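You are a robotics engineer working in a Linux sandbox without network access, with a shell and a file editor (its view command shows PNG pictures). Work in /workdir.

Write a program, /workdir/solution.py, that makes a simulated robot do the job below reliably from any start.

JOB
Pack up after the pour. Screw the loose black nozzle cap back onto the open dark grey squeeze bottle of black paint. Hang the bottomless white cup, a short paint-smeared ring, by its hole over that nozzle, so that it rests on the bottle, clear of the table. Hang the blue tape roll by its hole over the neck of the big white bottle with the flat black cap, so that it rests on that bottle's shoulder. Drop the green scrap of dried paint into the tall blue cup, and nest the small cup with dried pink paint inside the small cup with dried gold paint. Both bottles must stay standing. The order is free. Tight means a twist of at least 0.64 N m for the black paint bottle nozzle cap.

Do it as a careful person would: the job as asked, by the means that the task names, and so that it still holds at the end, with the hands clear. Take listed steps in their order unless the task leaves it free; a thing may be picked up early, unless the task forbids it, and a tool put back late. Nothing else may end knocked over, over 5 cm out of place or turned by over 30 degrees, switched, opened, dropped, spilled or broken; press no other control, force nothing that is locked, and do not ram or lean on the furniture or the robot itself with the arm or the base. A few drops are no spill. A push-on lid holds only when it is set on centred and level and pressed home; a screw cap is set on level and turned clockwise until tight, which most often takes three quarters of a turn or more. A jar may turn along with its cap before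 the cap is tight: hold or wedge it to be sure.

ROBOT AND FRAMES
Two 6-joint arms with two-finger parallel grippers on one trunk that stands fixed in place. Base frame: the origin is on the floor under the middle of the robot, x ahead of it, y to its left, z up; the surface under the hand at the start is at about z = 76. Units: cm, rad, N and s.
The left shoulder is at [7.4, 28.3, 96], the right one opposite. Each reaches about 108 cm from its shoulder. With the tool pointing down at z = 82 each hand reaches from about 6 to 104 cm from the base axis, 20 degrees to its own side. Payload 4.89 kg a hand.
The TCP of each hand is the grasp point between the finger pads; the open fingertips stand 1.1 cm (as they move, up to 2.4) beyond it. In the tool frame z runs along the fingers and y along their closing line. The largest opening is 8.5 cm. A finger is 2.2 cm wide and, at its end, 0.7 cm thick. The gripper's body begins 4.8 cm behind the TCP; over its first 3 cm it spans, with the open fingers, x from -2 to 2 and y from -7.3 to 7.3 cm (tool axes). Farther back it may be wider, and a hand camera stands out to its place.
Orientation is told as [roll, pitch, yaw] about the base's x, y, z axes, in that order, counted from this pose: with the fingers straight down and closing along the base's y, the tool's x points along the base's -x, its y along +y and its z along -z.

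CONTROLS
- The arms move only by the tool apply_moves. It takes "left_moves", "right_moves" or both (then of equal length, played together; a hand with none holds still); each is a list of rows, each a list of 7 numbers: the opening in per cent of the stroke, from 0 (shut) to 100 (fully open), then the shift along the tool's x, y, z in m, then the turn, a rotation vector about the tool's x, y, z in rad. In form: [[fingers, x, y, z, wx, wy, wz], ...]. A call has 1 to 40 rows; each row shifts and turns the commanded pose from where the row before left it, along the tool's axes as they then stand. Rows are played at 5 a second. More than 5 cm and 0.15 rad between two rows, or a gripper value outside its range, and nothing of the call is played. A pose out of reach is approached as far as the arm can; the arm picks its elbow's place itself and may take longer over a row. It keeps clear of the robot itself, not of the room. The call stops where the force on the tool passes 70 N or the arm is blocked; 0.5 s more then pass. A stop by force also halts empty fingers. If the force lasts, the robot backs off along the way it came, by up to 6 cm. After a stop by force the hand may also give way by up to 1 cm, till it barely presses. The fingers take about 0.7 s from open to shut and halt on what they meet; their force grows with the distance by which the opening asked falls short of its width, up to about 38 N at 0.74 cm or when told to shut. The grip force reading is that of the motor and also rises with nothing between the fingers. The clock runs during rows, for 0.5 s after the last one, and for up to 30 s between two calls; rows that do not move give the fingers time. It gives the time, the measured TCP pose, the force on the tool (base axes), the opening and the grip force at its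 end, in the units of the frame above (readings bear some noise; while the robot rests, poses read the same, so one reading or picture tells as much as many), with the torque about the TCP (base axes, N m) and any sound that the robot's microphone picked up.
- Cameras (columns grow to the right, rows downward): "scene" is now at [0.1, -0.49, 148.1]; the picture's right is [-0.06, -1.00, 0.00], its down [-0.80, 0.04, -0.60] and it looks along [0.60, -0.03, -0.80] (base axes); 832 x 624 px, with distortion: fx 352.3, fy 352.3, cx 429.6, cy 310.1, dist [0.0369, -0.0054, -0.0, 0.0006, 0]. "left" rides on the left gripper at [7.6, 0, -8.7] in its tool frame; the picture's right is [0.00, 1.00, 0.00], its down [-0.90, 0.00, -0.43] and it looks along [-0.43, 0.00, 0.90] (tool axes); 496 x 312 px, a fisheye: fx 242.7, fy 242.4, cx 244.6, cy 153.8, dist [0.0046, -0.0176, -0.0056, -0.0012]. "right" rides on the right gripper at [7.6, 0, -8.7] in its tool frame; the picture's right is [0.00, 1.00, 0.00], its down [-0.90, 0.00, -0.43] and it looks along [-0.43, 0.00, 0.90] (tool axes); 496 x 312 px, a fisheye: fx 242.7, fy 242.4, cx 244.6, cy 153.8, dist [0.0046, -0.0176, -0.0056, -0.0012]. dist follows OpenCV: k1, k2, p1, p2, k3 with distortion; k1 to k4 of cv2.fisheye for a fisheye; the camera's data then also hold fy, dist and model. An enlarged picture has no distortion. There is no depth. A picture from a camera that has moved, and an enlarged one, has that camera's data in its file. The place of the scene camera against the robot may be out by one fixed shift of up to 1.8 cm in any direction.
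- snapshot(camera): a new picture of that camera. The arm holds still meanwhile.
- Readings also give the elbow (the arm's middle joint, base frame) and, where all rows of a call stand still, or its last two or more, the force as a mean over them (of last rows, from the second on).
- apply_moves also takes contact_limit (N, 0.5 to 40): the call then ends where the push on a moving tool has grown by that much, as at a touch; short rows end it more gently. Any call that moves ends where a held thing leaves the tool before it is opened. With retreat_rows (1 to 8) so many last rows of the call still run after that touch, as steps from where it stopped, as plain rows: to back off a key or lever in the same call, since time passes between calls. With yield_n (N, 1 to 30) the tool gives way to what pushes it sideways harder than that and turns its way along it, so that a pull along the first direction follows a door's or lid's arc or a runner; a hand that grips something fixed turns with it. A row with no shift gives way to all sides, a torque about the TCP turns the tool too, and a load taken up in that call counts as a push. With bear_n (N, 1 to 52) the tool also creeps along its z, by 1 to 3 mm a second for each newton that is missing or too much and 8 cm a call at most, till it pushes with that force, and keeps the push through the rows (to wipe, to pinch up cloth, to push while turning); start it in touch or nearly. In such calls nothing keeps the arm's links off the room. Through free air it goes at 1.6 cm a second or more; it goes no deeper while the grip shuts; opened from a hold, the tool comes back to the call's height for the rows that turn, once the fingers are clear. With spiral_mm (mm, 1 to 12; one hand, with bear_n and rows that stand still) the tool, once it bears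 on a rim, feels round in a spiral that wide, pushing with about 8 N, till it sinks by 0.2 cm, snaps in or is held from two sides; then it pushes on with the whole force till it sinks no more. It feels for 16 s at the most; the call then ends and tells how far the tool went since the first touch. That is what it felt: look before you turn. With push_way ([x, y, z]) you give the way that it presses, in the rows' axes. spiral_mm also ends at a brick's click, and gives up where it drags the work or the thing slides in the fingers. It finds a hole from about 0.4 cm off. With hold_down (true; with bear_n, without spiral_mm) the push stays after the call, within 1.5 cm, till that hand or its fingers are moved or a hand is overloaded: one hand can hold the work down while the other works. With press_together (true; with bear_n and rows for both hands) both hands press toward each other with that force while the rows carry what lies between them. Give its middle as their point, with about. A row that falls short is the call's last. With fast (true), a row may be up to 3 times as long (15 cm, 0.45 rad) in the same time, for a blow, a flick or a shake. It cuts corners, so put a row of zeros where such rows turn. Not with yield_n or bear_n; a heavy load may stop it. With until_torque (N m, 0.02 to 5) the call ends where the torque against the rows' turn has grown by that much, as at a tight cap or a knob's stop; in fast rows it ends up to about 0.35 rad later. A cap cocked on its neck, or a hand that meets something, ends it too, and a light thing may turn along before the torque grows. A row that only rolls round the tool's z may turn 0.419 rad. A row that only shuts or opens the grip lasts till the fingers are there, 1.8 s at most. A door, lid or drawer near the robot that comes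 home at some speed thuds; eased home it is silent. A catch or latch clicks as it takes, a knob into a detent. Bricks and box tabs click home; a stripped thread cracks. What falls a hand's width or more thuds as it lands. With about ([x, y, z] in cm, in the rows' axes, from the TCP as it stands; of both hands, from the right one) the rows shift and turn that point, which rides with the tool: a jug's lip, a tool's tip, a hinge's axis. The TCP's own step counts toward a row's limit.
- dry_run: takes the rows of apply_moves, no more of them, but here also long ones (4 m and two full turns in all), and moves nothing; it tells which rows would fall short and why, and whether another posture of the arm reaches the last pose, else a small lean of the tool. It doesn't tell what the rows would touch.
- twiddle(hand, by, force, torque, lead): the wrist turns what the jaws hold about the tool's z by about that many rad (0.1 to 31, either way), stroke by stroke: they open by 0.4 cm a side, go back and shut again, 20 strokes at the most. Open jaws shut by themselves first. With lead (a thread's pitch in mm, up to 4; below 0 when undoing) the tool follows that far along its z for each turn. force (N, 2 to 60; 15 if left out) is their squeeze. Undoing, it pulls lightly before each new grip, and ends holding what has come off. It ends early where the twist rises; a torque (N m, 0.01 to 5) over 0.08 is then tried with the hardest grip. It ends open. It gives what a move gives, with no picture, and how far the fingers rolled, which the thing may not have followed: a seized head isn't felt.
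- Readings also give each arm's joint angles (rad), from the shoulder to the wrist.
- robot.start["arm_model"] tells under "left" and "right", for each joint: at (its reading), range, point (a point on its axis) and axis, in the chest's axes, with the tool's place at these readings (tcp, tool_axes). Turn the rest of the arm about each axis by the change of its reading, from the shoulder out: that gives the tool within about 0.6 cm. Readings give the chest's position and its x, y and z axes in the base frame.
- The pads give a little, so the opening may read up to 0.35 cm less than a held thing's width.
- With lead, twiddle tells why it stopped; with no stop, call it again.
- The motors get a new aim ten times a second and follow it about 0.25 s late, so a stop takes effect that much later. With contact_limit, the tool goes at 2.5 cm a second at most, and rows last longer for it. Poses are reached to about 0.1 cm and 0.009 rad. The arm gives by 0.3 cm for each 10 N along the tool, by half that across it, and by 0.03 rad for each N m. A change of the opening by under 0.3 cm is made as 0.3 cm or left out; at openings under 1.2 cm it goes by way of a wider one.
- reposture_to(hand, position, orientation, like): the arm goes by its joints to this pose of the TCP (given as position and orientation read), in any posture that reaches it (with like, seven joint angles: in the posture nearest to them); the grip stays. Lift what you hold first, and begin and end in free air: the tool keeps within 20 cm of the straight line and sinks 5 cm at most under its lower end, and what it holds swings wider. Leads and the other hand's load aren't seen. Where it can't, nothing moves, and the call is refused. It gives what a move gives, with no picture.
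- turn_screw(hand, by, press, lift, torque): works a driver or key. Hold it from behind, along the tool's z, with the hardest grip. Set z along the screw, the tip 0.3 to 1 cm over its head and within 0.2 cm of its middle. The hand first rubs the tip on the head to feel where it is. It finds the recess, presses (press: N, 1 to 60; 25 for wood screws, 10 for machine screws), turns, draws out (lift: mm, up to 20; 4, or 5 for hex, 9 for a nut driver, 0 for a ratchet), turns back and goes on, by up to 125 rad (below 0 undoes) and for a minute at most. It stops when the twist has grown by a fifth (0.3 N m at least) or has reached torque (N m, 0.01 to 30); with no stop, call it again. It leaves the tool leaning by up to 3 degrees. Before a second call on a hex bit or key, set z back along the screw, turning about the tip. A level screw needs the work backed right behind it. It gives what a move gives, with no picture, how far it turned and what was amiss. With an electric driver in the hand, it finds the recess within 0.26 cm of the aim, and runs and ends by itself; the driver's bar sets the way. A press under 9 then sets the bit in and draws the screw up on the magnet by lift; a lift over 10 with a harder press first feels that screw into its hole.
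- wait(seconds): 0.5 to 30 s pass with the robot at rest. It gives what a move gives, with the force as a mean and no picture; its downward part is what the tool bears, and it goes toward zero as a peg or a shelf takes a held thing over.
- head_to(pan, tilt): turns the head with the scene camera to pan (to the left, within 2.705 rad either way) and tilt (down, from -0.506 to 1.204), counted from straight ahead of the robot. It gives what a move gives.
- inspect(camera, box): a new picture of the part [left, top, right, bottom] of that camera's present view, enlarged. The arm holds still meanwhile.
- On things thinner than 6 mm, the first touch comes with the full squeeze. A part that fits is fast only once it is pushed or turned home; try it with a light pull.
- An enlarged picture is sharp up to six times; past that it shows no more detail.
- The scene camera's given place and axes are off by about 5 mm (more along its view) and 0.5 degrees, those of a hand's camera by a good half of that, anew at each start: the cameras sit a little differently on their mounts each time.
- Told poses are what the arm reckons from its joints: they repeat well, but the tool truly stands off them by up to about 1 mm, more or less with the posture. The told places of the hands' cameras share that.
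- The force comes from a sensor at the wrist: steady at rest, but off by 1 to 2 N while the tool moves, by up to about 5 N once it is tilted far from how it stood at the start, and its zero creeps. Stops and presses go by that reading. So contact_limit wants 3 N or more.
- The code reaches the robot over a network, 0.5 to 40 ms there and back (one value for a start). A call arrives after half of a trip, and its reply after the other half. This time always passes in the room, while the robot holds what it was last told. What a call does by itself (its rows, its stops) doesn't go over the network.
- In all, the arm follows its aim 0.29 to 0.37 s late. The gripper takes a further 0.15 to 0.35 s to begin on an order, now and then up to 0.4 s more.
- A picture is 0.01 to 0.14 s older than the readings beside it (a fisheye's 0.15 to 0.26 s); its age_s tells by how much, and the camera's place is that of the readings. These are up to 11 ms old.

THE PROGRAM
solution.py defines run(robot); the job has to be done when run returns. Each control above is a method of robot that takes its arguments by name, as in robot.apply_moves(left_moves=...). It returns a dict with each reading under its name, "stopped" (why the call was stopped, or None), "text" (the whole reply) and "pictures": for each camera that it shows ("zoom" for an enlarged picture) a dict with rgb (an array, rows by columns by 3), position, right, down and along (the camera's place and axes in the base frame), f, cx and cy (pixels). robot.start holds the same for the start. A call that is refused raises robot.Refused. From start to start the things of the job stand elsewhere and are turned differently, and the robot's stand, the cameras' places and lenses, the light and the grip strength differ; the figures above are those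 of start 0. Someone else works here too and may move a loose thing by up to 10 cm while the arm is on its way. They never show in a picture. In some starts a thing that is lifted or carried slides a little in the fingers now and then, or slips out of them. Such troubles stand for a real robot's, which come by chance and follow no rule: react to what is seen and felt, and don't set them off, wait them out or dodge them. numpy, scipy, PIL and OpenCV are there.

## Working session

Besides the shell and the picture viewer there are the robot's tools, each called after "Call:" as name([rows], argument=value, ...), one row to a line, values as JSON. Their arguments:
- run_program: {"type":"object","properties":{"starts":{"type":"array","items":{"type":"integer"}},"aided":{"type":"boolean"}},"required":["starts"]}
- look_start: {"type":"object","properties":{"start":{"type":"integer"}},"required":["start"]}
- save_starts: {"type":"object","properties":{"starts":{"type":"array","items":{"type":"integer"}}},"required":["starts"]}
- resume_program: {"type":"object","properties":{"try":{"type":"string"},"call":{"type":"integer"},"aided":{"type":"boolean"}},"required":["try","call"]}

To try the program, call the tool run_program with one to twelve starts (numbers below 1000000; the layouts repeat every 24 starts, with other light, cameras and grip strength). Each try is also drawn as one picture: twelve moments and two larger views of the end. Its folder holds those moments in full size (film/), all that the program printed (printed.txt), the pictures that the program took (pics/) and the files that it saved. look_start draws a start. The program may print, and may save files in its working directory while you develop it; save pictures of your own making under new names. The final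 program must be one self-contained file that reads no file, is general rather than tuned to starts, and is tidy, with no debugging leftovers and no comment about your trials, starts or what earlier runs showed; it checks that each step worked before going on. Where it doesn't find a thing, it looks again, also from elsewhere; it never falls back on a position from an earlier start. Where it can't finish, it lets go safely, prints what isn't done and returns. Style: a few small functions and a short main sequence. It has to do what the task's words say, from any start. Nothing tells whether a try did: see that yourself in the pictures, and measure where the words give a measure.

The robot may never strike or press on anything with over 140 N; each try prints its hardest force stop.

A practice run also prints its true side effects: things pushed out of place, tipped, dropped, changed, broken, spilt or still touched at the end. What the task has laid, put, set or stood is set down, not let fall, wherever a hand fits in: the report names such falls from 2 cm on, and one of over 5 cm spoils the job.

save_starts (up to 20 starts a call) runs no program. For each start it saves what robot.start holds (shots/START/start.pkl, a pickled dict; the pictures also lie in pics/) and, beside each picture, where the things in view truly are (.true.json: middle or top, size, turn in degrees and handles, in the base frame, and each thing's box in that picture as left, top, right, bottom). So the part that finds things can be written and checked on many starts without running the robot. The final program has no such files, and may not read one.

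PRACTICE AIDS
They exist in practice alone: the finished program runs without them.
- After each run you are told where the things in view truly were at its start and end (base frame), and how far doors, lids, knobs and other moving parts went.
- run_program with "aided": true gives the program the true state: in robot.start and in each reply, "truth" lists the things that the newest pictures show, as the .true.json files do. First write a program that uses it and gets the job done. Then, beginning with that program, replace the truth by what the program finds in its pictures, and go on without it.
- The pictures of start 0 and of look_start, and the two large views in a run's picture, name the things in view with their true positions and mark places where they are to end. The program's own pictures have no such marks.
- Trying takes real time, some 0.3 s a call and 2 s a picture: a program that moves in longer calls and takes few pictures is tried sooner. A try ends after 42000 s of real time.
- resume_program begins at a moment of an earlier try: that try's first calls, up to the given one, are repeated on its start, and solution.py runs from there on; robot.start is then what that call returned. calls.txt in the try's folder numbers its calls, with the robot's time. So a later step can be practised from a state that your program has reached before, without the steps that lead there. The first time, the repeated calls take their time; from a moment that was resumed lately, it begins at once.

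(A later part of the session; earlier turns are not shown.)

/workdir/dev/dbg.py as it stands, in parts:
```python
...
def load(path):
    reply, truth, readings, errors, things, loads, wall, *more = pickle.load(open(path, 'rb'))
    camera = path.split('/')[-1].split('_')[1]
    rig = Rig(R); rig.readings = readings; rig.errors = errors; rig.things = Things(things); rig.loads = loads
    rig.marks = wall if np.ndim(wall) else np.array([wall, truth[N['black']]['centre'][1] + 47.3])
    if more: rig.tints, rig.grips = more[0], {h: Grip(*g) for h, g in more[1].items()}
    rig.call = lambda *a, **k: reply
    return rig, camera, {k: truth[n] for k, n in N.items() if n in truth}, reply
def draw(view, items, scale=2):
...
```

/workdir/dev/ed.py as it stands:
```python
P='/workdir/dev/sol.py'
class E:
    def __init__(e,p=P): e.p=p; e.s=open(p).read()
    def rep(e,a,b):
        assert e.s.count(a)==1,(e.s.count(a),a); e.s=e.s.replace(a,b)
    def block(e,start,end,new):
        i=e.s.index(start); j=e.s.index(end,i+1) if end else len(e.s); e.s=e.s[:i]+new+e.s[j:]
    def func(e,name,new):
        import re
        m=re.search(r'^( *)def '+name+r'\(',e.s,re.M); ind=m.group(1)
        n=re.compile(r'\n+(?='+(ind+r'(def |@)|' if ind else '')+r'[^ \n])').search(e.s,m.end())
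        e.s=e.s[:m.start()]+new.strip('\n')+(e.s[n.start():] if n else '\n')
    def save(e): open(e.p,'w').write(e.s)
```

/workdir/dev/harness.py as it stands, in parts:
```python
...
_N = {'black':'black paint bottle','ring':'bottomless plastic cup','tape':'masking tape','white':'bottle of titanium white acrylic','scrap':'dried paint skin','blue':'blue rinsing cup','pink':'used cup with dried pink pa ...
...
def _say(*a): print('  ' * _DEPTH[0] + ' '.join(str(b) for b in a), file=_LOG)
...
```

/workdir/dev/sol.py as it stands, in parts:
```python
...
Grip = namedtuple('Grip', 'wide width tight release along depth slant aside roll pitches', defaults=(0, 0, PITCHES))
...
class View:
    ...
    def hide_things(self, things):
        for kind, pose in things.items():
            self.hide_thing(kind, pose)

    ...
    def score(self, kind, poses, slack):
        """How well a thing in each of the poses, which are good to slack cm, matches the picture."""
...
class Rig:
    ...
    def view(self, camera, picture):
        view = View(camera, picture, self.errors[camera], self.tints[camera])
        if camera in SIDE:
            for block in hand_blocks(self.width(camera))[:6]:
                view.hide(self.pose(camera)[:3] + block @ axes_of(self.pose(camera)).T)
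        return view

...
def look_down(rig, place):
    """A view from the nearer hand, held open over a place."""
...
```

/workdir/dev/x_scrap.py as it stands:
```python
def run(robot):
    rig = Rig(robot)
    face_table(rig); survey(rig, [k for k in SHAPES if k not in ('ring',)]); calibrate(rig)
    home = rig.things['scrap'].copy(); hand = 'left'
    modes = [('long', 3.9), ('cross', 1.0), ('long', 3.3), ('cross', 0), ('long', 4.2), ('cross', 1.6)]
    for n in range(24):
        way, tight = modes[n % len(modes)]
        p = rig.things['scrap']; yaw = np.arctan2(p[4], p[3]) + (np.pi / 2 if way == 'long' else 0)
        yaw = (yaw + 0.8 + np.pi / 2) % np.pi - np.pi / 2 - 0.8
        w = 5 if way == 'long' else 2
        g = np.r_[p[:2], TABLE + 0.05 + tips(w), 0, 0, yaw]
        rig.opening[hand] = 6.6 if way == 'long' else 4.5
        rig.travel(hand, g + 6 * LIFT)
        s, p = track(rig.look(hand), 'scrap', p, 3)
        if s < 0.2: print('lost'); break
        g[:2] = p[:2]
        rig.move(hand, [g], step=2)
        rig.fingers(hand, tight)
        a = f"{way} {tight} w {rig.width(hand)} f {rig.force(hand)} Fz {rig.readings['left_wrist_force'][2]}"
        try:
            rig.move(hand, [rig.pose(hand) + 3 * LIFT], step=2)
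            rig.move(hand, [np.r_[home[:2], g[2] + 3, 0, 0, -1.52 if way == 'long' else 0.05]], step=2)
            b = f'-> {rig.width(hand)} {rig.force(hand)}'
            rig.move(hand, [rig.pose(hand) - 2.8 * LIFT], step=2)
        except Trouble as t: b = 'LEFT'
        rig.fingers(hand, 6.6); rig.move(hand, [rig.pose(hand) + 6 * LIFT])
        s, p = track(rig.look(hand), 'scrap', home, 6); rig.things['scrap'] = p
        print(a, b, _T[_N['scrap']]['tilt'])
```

Call:
run_program(starts=[57,50], aided=true)

```text
start 57: the program ran to its end; ended at 358 s after 290 calls; force stops 4, the hardest at 106 N; side effects: none; picture: runs/032_start57/film.png
truly, at the start (base frame, cm): black paint bottle middle [50.0, 10.0, 86.4], turned -90.0 degrees; bottomless plastic cup middle [95.0, 10.0, 86.8], turned -90.0 degrees; masking tape middle [45.0, -27.0, 77.2], turned -90.0 degrees; bottle of titanium white acrylic middle [52.0, -10.0, 88.4], turned -90.0 degrees; dried paint skin middle [38.9, 21.9, 76.6], turned 0.0 degrees; blue rinsing cup middle [52.0, 25.0, 81.5], turned -90.0 degrees; used cup with dried pink paint middle [39.0, 2.0, 79.0], turned -90.0 degrees; used cup with dried gold paint middle [39.0, -12.0, 79.0], turned -90.0 degrees; titanium white acrylic cap middle [52.0, -10.0, 100.3], turned -90.0 degrees; black paint bottle nozzle cap middle [49.0, 38.0, 78.3], turned -90.0 degrees
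truly, at the end (base frame, cm): black paint bottle middle [50.0, 10.0, 86.4], turned -90.0 degrees; bottomless plastic cup middle [95.0, 10.0, 86.8], turned -90.0 degrees; masking tape middle [45.0, -27.0, 77.2], turned -90.0 degrees; bottle of titanium white acrylic middle [52.0, -10.0, 88.4], turned -90.0 degrees; dried paint skin middle [38.8, 22.5, 76.6], turned -3.0 degrees; blue rinsing cup middle [54.3, 30.2, 81.5], turned -90.0 degrees; used cup with dried pink paint middle [39.0, 2.0, 79.0], turned -90.0 degrees; used cup with dried gold paint middle [39.0, -12.0, 79.0], turned -90.0 degrees; black paint bottle nozzle cap middle [49.0, 38.0, 78.3], turned -90.0 degrees; titanium white acrylic cap middle [52.0, -10.0, 100.3], turned -90.0 degrees
long 3.9 w 4.11 f 6.3 Fz 3.3 -> 4.11 6.7 0
cross 1.0 w 1.95 f 33.4 Fz 5.0 -> 1.95 33.2 0
long 3.3 w 3.64 f 17.5 Fz 4.4 -> 3.64 16.8 0
cross 0 w 1.85 f 41.8 Fz 6.7 -> 1.85 42.1 0
long 4.2 w 4.37 f 4.1 Fz 3.9 -> 4.32 3.7 0
cross 1.6 w 2.08 f 15.6 Fz 4.1 -> 2.03 21.0 0
long 3.9 w 4.11 f 7.7 Fz 4.6 -> 4.11 7.1 0
cross 1.0 w 2.65 f 42.2 Fz 2.7 -> 2.68 42.4 53
long 3.3 w 3.28 f 0.0 Fz 1.6 -> 3.28 0.0 0
cross 0 w 1.85 f 41.2 Fz 9.3 -> 1.85 41.5 0
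long 4.2 w 4.37 f 4.6 Fz 2.9 -> 4.32 3.3 0
cross 1.6 w 2.08 f 22.1 Fz 0.1 -> 2.08 22.4 0
long 3.9 w 4.11 f 6.8 Fz 4.4 -> 4.11 6.2 0
cross 1.0 w 0.91 f 0.1 Fz 2.8 LEFT 0
long 3.3 w 3.64 f 18.0 Fz 5.2 -> 3.64 17.1 0
cross 0 w 0.0 f 32.2 Fz 20.4 LEFT 0
long 4.2 w 4.37 f 4.5 Fz 3.6 -> 4.32 4.3 0
cross 1.6 w 2.0 f 21.2 Fz 2.6 -> 2.03 21.4 0
long 3.9 w 4.11 f 7.2 Fz 2.9 -> 4.11 6.3 0
cross 1.0 w 1.95 f 31.9 Fz 5.7 -> 1.95 31.8 0
long 3.3 w 3.64 f 17.6 Fz 5.0 -> 3.64 17.0 0
cross 0 w 1.87 f 41.8 Fz 2.6 -> 1.87 41.7 0
long 4.2 w 4.24 f 2.0 Fz 1.0 LEFT 0
cross 1.6 w 2.08 f 22.0 Fz 3.4 -> 2.08 22.3 0

start 50: the program ran to its end; ended at 345 s after 288 calls; force stops 5, the hardest at 70 N; side effects: none; picture: runs/032_start50/film.png
truly, at the start (base frame, cm): black paint bottle middle [45.0, 5.0, 86.4], turned -90.0 degrees; bottomless plastic cup middle [90.0, 5.0, 86.8], turned -90.0 degrees; masking tape middle [40.0, -32.0, 77.2], turned -90.0 degrees; bottle of titanium white acrylic middle [47.0, -15.0, 88.4], turned -90.0 degrees; dried paint skin middle [33.9, 16.9, 76.6], turned 0.0 degrees; blue rinsing cup middle [47.0, 20.0, 81.5], turned -90.0 degrees; used cup with dried pink paint middle [34.0, -3.0, 79.0], turned -90.0 degrees; used cup with dried gold paint middle [34.0, -17.0, 79.0], turned -90.0 degrees; titanium white acrylic cap middle [47.0, -15.0, 100.3], turned -90.0 degrees
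truly, at the end (base frame, cm): black paint bottle middle [45.0, 5.0, 86.4], turned -90.0 degrees; bottomless plastic cup middle [90.0, 5.0, 86.8], turned -90.0 degrees; masking tape middle [40.0, -32.0, 77.2], turned -90.0 degrees; bottle of titanium white acrylic middle [47.0, -15.0, 88.4], turned -90.0 degrees; dried paint skin middle [33.7, 17.0, 76.6], turned -4.0 degrees; blue rinsing cup middle [47.0, 20.0, 81.5], turned -90.0 degrees; used cup with dried pink paint middle [34.0, -3.0, 79.0], turned -90.0 degrees; used cup with dried gold paint middle [34.0, -17.0, 79.0], turned -90.0 degrees; black paint bottle nozzle cap middle [44.0, 33.0, 78.3], turned -90.0 degrees; titanium white acrylic cap middle [47.0, -15.0, 100.3], turned -90.0 degrees; white mixing cup middle [65.0, -61.0, 80.8], turned -90.0 degrees
long 3.9 w 4.0 f 10.2 Fz 5.0 -> 4.07 7.0 0
cross 1.0 w 2.0 f 27.5 Fz 0.2 -> 1.96 27.3 0
long 3.3 w 3.68 f 16.2 Fz 7.2 -> 3.68 15.9 0
cross 0 w 1.88 f 32.7 Fz 7.9 -> 1.88 32.8 0
long 4.2 w 4.12 f 7.0 Fz 4.1 -> 4.12 5.6 0
cross 1.6 w 2.09 f 19.4 Fz 5.4 -> 2.09 20.5 0
long 3.9 w 3.64 f 21.5 Fz 2.0 LEFT 0
cross 1.0 w 2.0 f 28.6 Fz 3.5 -> 2.0 28.2 0
long 3.3 w 3.68 f 15.6 Fz 6.4 -> 3.68 15.1 0
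cross 0 w 1.92 f 32.9 Fz 3.0 -> 1.92 32.6 0
long 4.2 w 4.0 f 23.6 Fz 4.7 LEFT 0
cross 1.6 w 2.09 f 18.6 Fz 4.2 -> 2.09 19.9 0
long 3.9 w 4.35 f 3.9 Fz 3.5 LEFT 0
cross 1.0 w 1.96 f 27.0 Fz 5.0 -> 1.96 27.3 0
long 3.3 w 3.68 f 15.3 Fz 6.9 -> 3.68 15.8 0
cross 0 w 1.83 f 33.2 Fz 7.6 -> 1.72 32.8 0
long 4.2 w 4.35 f 4.5 Fz 3.1 -> 4.33 3.8 0
cross 1.6 w 2.16 f 14.4 Fz 0.0 -> 2.09 19.9 0
long 3.9 w 4.07 f 7.4 Fz 3.5 -> 4.07 6.9 0
cross 1.0 w 1.96 f 26.5 Fz 4.2 -> 1.96 27.3 0
long 3.3 w 3.68 f 17.0 Fz 5.2 -> 3.64 16.4 0
cross 0 w 2.0 f 33.1 Fz 0.7 -> 2.0 32.7 0
long 4.2 w 4.16 f 6.3 Fz 2.3 -> 4.16 6.2 0
cross 1.6 w 2.09 f 19.2 Fz 3.8 -> 2.09 19.6 0
```

```bash
cd /workdir && grep -h -E "passed its limit|blocked" runs/032_start5*/log.txt | sed 's/stopped in row \([0-9]*\) (left hand)://;s/-0.00/0/g;s/0\.00/0/g' | cut -c1-130; grep -B5 -A1 -E "fingers left .* w (0\.91|0\.0|2\.65) " runs/032_start57/log.txt | sed 's/stopped in row.*//;s/-0.00/0/g;s/0\.00/0/g' | cut -c1-120
```

```text
#46 fingers left [33.90 17.21 78.64 0 0.01 0.10] w 2.0 27.5 F [-0.3, -0.1, 0.2]  the force on the tool passed i stops so far: 1, t
#172 fingers left [33.70 17.27 78.69 0.01 0 -0.01] w 1.96 27.0 F [-0.5, 0.7, 5.0]  the force on the tool passed i stops so far: 2,
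#194 fingers left [34.03 17.30 78.95 0 0 0.12] w 1.83 33.2 F [-1.2, 0.6, 7.6]  the force on the tool passed i stops so far: 3, the
#216 fingers left [34.06 17.14 78.61 0 0 0.09] w 2.16 14.4 F [-0.5, 0.3, 0.0]  the force on the tool passed i stops so far: 4, the
#238 fingers left [33.85 17.21 78.67 0 0 0.10] w 1.96 26.5 F [-1.9, 0.8, 4.2]  the force on the tool passed i stops so far: 5, the
#90 fingers left [38.90 22.41 78.66 0 0 0.10] w 2.08 15.6 F [-1.6, 0.4, 4.1]  the force on the tool passed i stops so far: 1, the 
#112 fingers left [38.93 22.37 78.70 0 0.01 0.10] w 2.65 42.2 F [-0.7, 1.7, 2.7]  the force on the tool passed i stops so far: 2, 
#178 fingers left [39.14 22.38 79.40 -0.01 -0.01 0.10] w 0.91 0.1 F [-2.6, 1.0, 2.8]  the force on the tool passed i stops so far:
#181 move left [38.90 22.37 79.64 0 0 0.05] w 0.91 0.2 F [-1.2, -0.3, 2.1]  the force on the tool passed i stops so far: 4, the ha
#106 move left [38.96 22.32 84.38 0 0 -1.52] w 6.63 0.1 F [-0.9, 0.2, -0.4]  stops so far: 1, the hardest at 70 N
track scrap 6 (0.56,[39.00 22.28 76.65 0.99 0.11 0]) ERR [0.10 0.18 0.05] tilt 90/0
#109 move left [38.96 22.24 84.42 0 0 0.11] w 4.55 0.0 F [-0.7, 0.4, 0.6]  stops so far: 1, the hardest at 70 N
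track scrap 3 (0.59,[38.97 22.45 76.65 1.00 0.09 0]) ERR [0.07 0.35 0.05] tilt 90/0
#111 move left [38.91 22.48 78.43 0 0 0.10] w 4.55 0.0 F [-0.3, 0.2, 0.1]  stops so far: 1, the hardest at 70 N
#112 fingers left [38.93 22.37 78.70 0 0.01 0.10] w 2.65 42.2 F [-0.7, 1.7, 2.7] 
#113 move left [38.88 22.34 81.70 -0.01 0 0.10] w 2.68 41.9 F [-0.4, -0.1, -0.2]  stops so far: 2, the hardest at 70 N
--
#172 move left [38.97 22.40 84.41 0 0 -1.52] w 6.63 0.0 F [-0.3, 0.4, -0.6]  stops so far: 2, the hardest at 70 N
track scrap 6 (0.56,[39.06 22.35 76.65 0.99 0.10 0]) ERR [0.16 0.15 0.05] tilt 90/0
#175 move left [39.08 22.40 84.41 0 0 0.11] w 4.55 0.0 F [-0.5, 0.0, 0.1]  stops so far: 2, the hardest at 70 N
track scrap 3 (0.59,[39.01 22.54 76.65 1.00 0.06 0]) ERR [0.11 0.34 0.05] tilt 90/0
#177 move left [39.01 22.50 78.47 0 0 0.10] w 4.55 0.2 F [-0.2, 0.3, 0.4]  stops so far: 2, the hardest at 70 N
#178 fingers left [39.14 22.38 79.40 -0.01 -0.01 0.10] w 0.91 0.1 F [-2.6, 1.0, 2.8] 
#179 move left [39.15 22.38 82.31 -0.01 -0.01 0.10] w 0.91 0.1 F [-0.7, 0.1, -0.3]  stops so far: 3, the hardest at 106 
--
#194 move left [38.90 22.23 84.27 0 0 -1.51] w 6.63 0.2 F [-0.7, -0.2, -0.4]  stops so far: 4, the hardest at 106 N
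track scrap 6 (0.56,[39.00 22.16 76.65 1.00 0.10 0]) ERR [0.10 0.16 0.05] tilt 90/0
#197 move left [38.99 22.12 84.46 0 0.01 0.09] w 4.55 0.1 F [-0.1, 0.2, -0.2]  stops so far: 4, the hardest at 106 N
track scrap 3 (0.58,[38.95 22.28 76.65 1.00 0.07 0]) ERR [0.05 0.28 0.05] tilt 90/0
#199 move left [38.96 22.29 78.49 0 0 0.09] w 4.55 0.0 F [-0.4, 0.5, 0.4]  stops so far: 4, the hardest at 106 N
#200 fingers left [39.17 22.15 79.25 -0.01 0 0.10] w 0.0 32.2 F [0.6, -3.8, 20.4]  stops so far: 4, the hardest at 106 N
#201 move left [38.97 22.35 81.44 -0.01 0 0.10] w 0.0 32.0 F [0.0, -0.6, -1.0] 
```

```bash
cd /workdir && python3 - <<'E'
s=open('dev/x_scrap.py').read()
s=s.replace("modes = [('long', 3.9), ('cross', 1.0), ('long', 3.3), ('cross', 0), ('long', 4.2), ('cross', 1.6)]","modes = [(5, 3.9), (5, 3.3), (5, 2.6), (4.2, 3.3)]; res = {m: [] for m in modes}")
s=s.replace("range(24)","range(48)").replace("way, tight = modes[n % len(modes)]","w, tight = modes[n % len(modes)]; way = 'long'").replace("        w = 5 if way == 'long' else 2\n","")
s=s.replace("        print(a, b, _T[_N['scrap']]['tilt'])\n","        res[w, tight].append('X' if b == 'LEFT' or float(b.split()[2]) < 1 else b.split()[2].split('.')[0]); _say(a, b)\n    for m, r in res.items(): print(m, ' '.join(r))\n")
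open('dev/x_scrap.py','w').write(s)
E
cat dev/sol.py dev/harness.py dev/x_scrap.py > solution.py
```

```text
(no output)
```

Call:
run_program(starts=[57,50], aided=true)

```text
start 57: the program ran to its end; ended at 608 s after 549 calls; force stops 0; side effects: none; picture: runs/033_start57/film.png
truly, at the start (base frame, cm): black paint bottle middle [50.0, 10.0, 86.4], turned -90.0 degrees; bottomless plastic cup middle [95.0, 10.0, 86.8], turned -90.0 degrees; masking tape middle [45.0, -27.0, 77.2], turned -90.0 degrees; bottle of titanium white acrylic middle [52.0, -10.0, 88.4], turned -90.0 degrees; dried paint skin middle [38.9, 21.9, 76.6], turned 0.0 degrees; blue rinsing cup middle [52.0, 25.0, 81.5], turned -90.0 degrees; used cup with dried pink paint middle [39.0, 2.0, 79.0], turned -90.0 degrees; used cup with dried gold paint middle [39.0, -12.0, 79.0], turned -90.0 degrees; titanium white acrylic cap middle [52.0, -10.0, 100.3], turned -90.0 degrees; black paint bottle nozzle cap middle [49.0, 38.0, 78.3], turned -90.0 degrees
truly, at the end (base frame, cm): black paint bottle middle [50.0, 10.0, 86.4], turned -90.0 degrees; bottomless plastic cup middle [95.0, 10.0, 86.8], turned -90.0 degrees; masking tape middle [45.0, -27.0, 77.2], turned -90.0 degrees; bottle of titanium white acrylic middle [52.0, -10.0, 88.4], turned -90.0 degrees; dried paint skin middle [38.9, 21.8, 76.6], turned -1.0 degrees; blue rinsing cup middle [52.0, 25.0, 81.5], turned -90.0 degrees; used cup with dried pink paint middle [39.0, 2.0, 79.0], turned -90.0 degrees; used cup with dried gold paint middle [39.0, -12.0, 79.0], turned -90.0 degrees; black paint bottle nozzle cap middle [49.0, 38.0, 78.3], turned -90.0 degrees; titanium white acrylic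 cap middle [52.0, -10.0, 100.3], turned -90.0 degrees
(5, 3.9) X 8 X 6 X X 7 9 6 7 X 6
(5, 3.3) 16 16 17 17 17 17 17 18 16 17 16 16
(5, 2.6) 37 37 37 37 37 37 37 37 37 36 36 37
(4.2, 3.3) 18 18 16 16 16 16 17 16 16 16 16 16

start 50: the program ran to its end; ended at 589 s after 546 calls; force stops 0; side effects: none; picture: runs/033_start50/film.png
truly, at the start (base frame, cm): black paint bottle middle [45.0, 5.0, 86.4], turned -90.0 degrees; bottomless plastic cup middle [90.0, 5.0, 86.8], turned -90.0 degrees; masking tape middle [40.0, -32.0, 77.2], turned -90.0 degrees; bottle of titanium white acrylic middle [47.0, -15.0, 88.4], turned -90.0 degrees; dried paint skin middle [33.9, 16.9, 76.6], turned 0.0 degrees; blue rinsing cup middle [47.0, 20.0, 81.5], turned -90.0 degrees; used cup with dried pink paint middle [34.0, -3.0, 79.0], turned -90.0 degrees; used cup with dried gold paint middle [34.0, -17.0, 79.0], turned -90.0 degrees; titanium white acrylic cap middle [47.0, -15.0, 100.3], turned -90.0 degrees
truly, at the end (base frame, cm): black paint bottle middle [45.0, 5.0, 86.4], turned -90.0 degrees; bottomless plastic cup middle [90.0, 5.0, 86.8], turned -90.0 degrees; masking tape middle [40.0, -32.0, 77.2], turned -90.0 degrees; bottle of titanium white acrylic middle [47.0, -15.0, 88.4], turned -90.0 degrees; dried paint skin middle [33.9, 16.9, 76.6], turned -1.0 degrees; blue rinsing cup middle [47.0, 20.0, 81.5], turned -90.0 degrees; used cup with dried pink paint middle [34.0, -3.0, 79.0], turned -90.0 degrees; used cup with dried gold paint middle [34.0, -17.0, 79.0], turned -90.0 degrees; black paint bottle nozzle cap middle [44.0, 33.0, 78.3], turned -90.0 degrees; titanium white acrylic cap middle [47.0, -15.0, 100.3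], turned -90.0 degrees; white mixing cup middle [65.0, -61.0, 80.8], turned -90.0 degrees
(5, 3.9) X 6 6 X 6 6 X 8 X X X X
(5, 3.3) 15 15 15 15 15 15 16 16 16 16 14 15
(5, 2.6) 30 30 30 30 30 29 30 30 30 29 29 30
(4.2, 3.3) 16 15 16 16 15 15 15 15 16 16 15 15
```

```bash
cd /workdir && python3 - <<'E'
import sys; sys.path.insert(0,'dev')
from ed import E
e=E()
e.rep("'scrap': Grip(6.6, 5, 3.9,","'scrap': Grip(6.6, 4.6, 3.1,")
e.save()
E
for s in 54 59; do awk '/FORCED DROP ring/{f=1} f&&/survey/{n++} n==1' runs/031_start$s/log.txt | grep -E "^ *(hunt|confirm|track|TRUE|choose|!!)" | sed 's/-0.00/0/g;s/0\.00/0/g' | cut -c1-125 | awk '!/^ *track ring 1.5/ || m>0; /choose/{m=1}' | head -26; echo; done
```

```text
    hunt ring (0.19,[32.98 -32.12 79.01 -0.05 -0.99 -0.16]) ERR [-25.82 -27.22 0.41] tilt 99/180
    confirm ring (0.17,[31.27 -31.91 79.02 -0.24 -0.96 -0.16]) ERR [-27.53 -27.01 0.42] tilt 99/180
    hunt ring (0.16,[35.75 -16.62 78.99 0.36 0.92 -0.16]) ERR [-23.05 -11.72 0.39] tilt 99/180
    confirm ring (0.13,[35.80 -16.70 78.99 0.23 0.96 -0.16]) ERR [-23.00 -11.80 0.39] tilt 99/180
    hunt ring (0.23,[60.89 24.45 79.58 -0.94 0.30 -0.16]) ERR [2.09 29.35 0.98] tilt 99/180
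    confirm ring (0.14,[60.96 24.62 79.58 -0.94 0.30 -0.16]) ERR [2.16 29.52 0.98] tilt 99/180
    hunt ring (0.29,[58.75 16.19 79.58 -0.95 0.28 -0.16]) ERR [-0.05 21.09 0.98] tilt 99/180
    confirm ring (0.16,[59.08 17.26 79.59 -0.93 0.34 -0.16]) ERR [0.28 22.16 0.99] tilt 99/180
    hunt ring (0.24,[48.31 27.15 79.01 0.99 -0.01 -0.16]) ERR [-10.49 32.05 0.41] tilt 99/180
    confirm ring (0.20,[48.42 25.93 79.01 0.99 -0.01 -0.16]) ERR [-10.38 30.83 0.41] tilt 99/180
    hunt ring (0.24,[60.92 -12.38 79.61 0.78 0.60 -0.16]) ERR [2.12 -7.48 1.01] tilt 99/180
    confirm ring (0.18,[60.93 -12.34 79.61 0.76 0.63 -0.16]) ERR [2.13 -7.44 1.01] tilt 99/180
    hunt ring (0.17,[34.11 -17.98 77.88 0 0 1.00]) ERR [-24.69 -13.08 -0.72] tilt 0/180
    confirm ring (0.15,[33.63 -18.15 77.88 0 0 1.00]) ERR [-25.17 -13.25 -0.72] tilt 0/180
    hunt ring (0.18,[49.73 13.14 78.98 -0.97 -0.19 -0.16]) ERR [-9.07 18.04 0.38] tilt 99/180
    confirm ring (0.29,[50.08 11.82 79.51 -0.97 -0.02 -0.23]) ERR [-8.72 16.72 0.91] tilt 103/180
    hunt ring (0.20,[41.37 18.70 79.00 -0.37 -0.92 -0.16]) ERR [-17.43 23.60 0.40] tilt 99/180
    confirm ring (0.17,[40.27 17.80 79.03 0.20 0.97 -0.16]) ERR [-18.53 22.70 0.43] tilt 99/180
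    hunt ring (0.23,[50.45 -19.16 79.00 -0.98 -0.15 -0.16]) ERR [-8.35 -14.26 0.40] tilt 99/180
    confirm ring (0.18,[50.42 -19.38 79.00 -0.97 -0.20 -0.16]) ERR [-8.38 -14.48 0.40] tilt 99/180
    hunt ring (0.17,[48.53 33.65 78.98 -0.99 0.05 -0.16]) ERR [-10.27 38.55 0.38] tilt 99/180
    confirm ring (0.18,[48.34 36.16 78.98 -0.99 0.04 -0.16]) ERR [-10.46 41.06 0.38] tilt 99/180
    hunt ring (0.16,[36.81 -24.14 79.00 -0.57 -0.81 -0.16]) ERR [-21.99 -19.24 0.40] tilt 99/180
    confirm ring (0.12,[36.90 -24.33 79.03 -0.57 -0.81 -0.16]) ERR [-21.90 -19.43 0.43] tilt 99/180
    hunt ring (0.17,[24.85 -10.54 78.98 -0.99 0.04 -0.16]) ERR [-33.95 -5.64 0.38] tilt 99/180
    confirm ring (0.54,[24.33 -9.08 78.96 0.99 0 -0.14]) ERR [-34.47 -4.18 0.36] tilt 98/180

    hunt ring (0.24,[43.96 -24.33 79.01 0.89 -0.42 -0.16]) ERR [-23.94 -14.83 -0.79] tilt 99/98
    confirm ring (0.17,[43.89 -24.33 79.02 0.88 -0.45 -0.16]) ERR [-24.01 -14.83 -0.78] tilt 99/98
    hunt ring (0.21,[40.92 -41.28 79.01 -0.27 -0.95 -0.16]) ERR [-26.98 -31.78 -0.79] tilt 99/98
    confirm ring (0.20,[40.46 -41.08 79.00 -0.37 -0.92 -0.16]) ERR [-27.44 -31.58 -0.80] tilt 99/98
    hunt ring (0.33,[58.20 1.44 79.01 0.99 0.01 -0.16]) ERR [-9.70 10.94 -0.79] tilt 99/98
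    confirm ring (0.30,[58.14 1.49 79.01 0.99 0.02 -0.16]) ERR [-9.76 10.99 -0.79] tilt 99/98
    hunt ring (0.29,[58.26 -4.60 79.01 0.99 0.03 -0.16]) ERR [-9.64 4.90 -0.79] tilt 99/98
    confirm ring (0.27,[58.24 -6.59 79.01 0.99 0.03 -0.16]) ERR [-9.66 2.91 -0.79] tilt 99/98
    hunt ring (0.32,[68.04 -9.07 79.61 0.11 0.98 -0.16]) ERR [0.14 0.43 -0.19] tilt 99/98
    confirm ring (0.40,[68.04 -9.21 79.61 0.09 0.98 -0.16]) ERR [0.14 0.29 -0.19] tilt 99/98
    hunt ring (0.29,[70.22 -20.80 79.61 0.79 0.59 -0.16]) ERR [2.32 -11.30 -0.19] tilt 99/98
    confirm ring (0.22,[71.09 -22.29 79.61 0.77 0.62 -0.16]) ERR [3.19 -12.79 -0.19] tilt 99/98
    hunt ring (0.23,[59.17 11.92 78.98 -0.88 0.44 -0.16]) ERR [-8.73 21.42 -0.82] tilt 99/98
    confirm ring (0.36,[59.01 12.81 83.34 -0.97 -0.02 -0.24]) ERR [-8.89 22.31 3.54] tilt 104/98
    hunt ring (0.19,[44.00 -27.53 77.88 0 0 1.00]) ERR [-23.90 -18.03 -1.92] tilt 0/98
    confirm ring (0.16,[44.70 -24.83 78.99 0.74 -0.65 -0.16]) ERR [-23.20 -15.33 -0.81] tilt 99/98
    hunt ring (0.20,[59.34 -24.73 79.00 -0.97 -0.20 -0.16]) ERR [-8.56 -15.23 -0.80] tilt 99/98
    confirm ring (0.14,[60.54 -27.47 79.00 -0.98 -0.15 -0.16]) ERR [-7.36 -17.97 -0.80] tilt 99/98
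    hunt ring (0.24,[60.92 -29.36 79.00 -0.98 -0.13 -0.16]) ERR [-6.98 -19.86 -0.80] tilt 99/98
    confirm ring (0.28,[60.23 -29.82 81.42 -0.95 -0.32 0]) ERR [-7.67 -20.32 1.62] tilt 90/98
    hunt ring (0.19,[59.02 0.80 78.98 -0.98 0.07 -0.16]) ERR [-8.88 10.30 -0.82] tilt 99/98
    confirm ring (0.35,[60.29 2.33 78.92 -0.97 -0.02 -0.25]) ERR [-7.61 11.83 -0.88] tilt 105/98
    hunt ring (0.20,[58.86 -5.06 78.98 -0.98 0.08 -0.16]) ERR [-9.04 4.44 -0.82] tilt 99/98
    confirm ring (0.32,[60.30 -2.72 79.48 -0.97 -0.02 -0.25]) ERR [-7.60 6.78 -0.32] tilt 104/98
    hunt ring (0.48,[34.41 -18.74 79.01 0.99 0 -0.16]) ERR [-33.49 -9.24 -0.79] tilt 99/98
    confirm ring (0.46,[34.49 -17.26 79.01 0.99 0 -0.16]) ERR [-33.41 -7.76 -0.79] tilt 99/98
```

```bash
cd /workdir && cat > dev/t_q.py <<'E'
from dbg import *
ims=[]
def show(pat,poses):
    f=glob.glob(pat)[0]; rig,cam,T,rep=load(f)
    v=rig.view(cam,list(rep['pictures'].values())[0]); v.hide_things({k:p for k,p in rig.things.items() if k!='ring'})
    im=draw(v,[('ring',np.array(p,float),c) for p,c in poses],1.25 if v.free.shape[1]<600 else 0.75)
    im[cv2.resize(v.free,im.shape[1::-1])<.5]//=2
    ims.append(im); print(f,[v.score('ring',np.array([p],float),0.1) for p,c in poses])
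d='runs/031_start54/'
t=[58.8,-4.9,78.6,0,0,-1]; f=[24.33,-9.08,78.96,0.99,0,-0.14]
for c in ('c223*','c230*'): show(d+c,[(t,(0,255,0))])
L=sorted(glob.glob(d+'c2[2-5]*look_down.pkl')); print([l[-24:] for l in L])
show(L[-1],[(f,(255,0,0))]); show(d+'c%03d*'%(int(L[-1][-24:].split('_')[0][1:])+1),[(f,(255,0,0))])
save('dev/o.png',ims,2)
E
python3 dev/t_q.py
```

```text
runs/031_start54/c223_left_look_down.pkl [array([0.19469653])]
runs/031_start54/c230_right_look_down.pkl [array([0.20899712])]
['/c223_left_look_down.pkl', 'c230_right_look_down.pkl', '/c237_left_look_down.pkl', '/c242_left_look_down.pkl', 'c249_right_look_down.pkl', 'c254_right_look_down.pkl']
runs/031_start54/c254_right_look_down.pkl [array([0.48732701])]
runs/031_start54/c255_right_confirm.pkl [array([0.53524381])]
```

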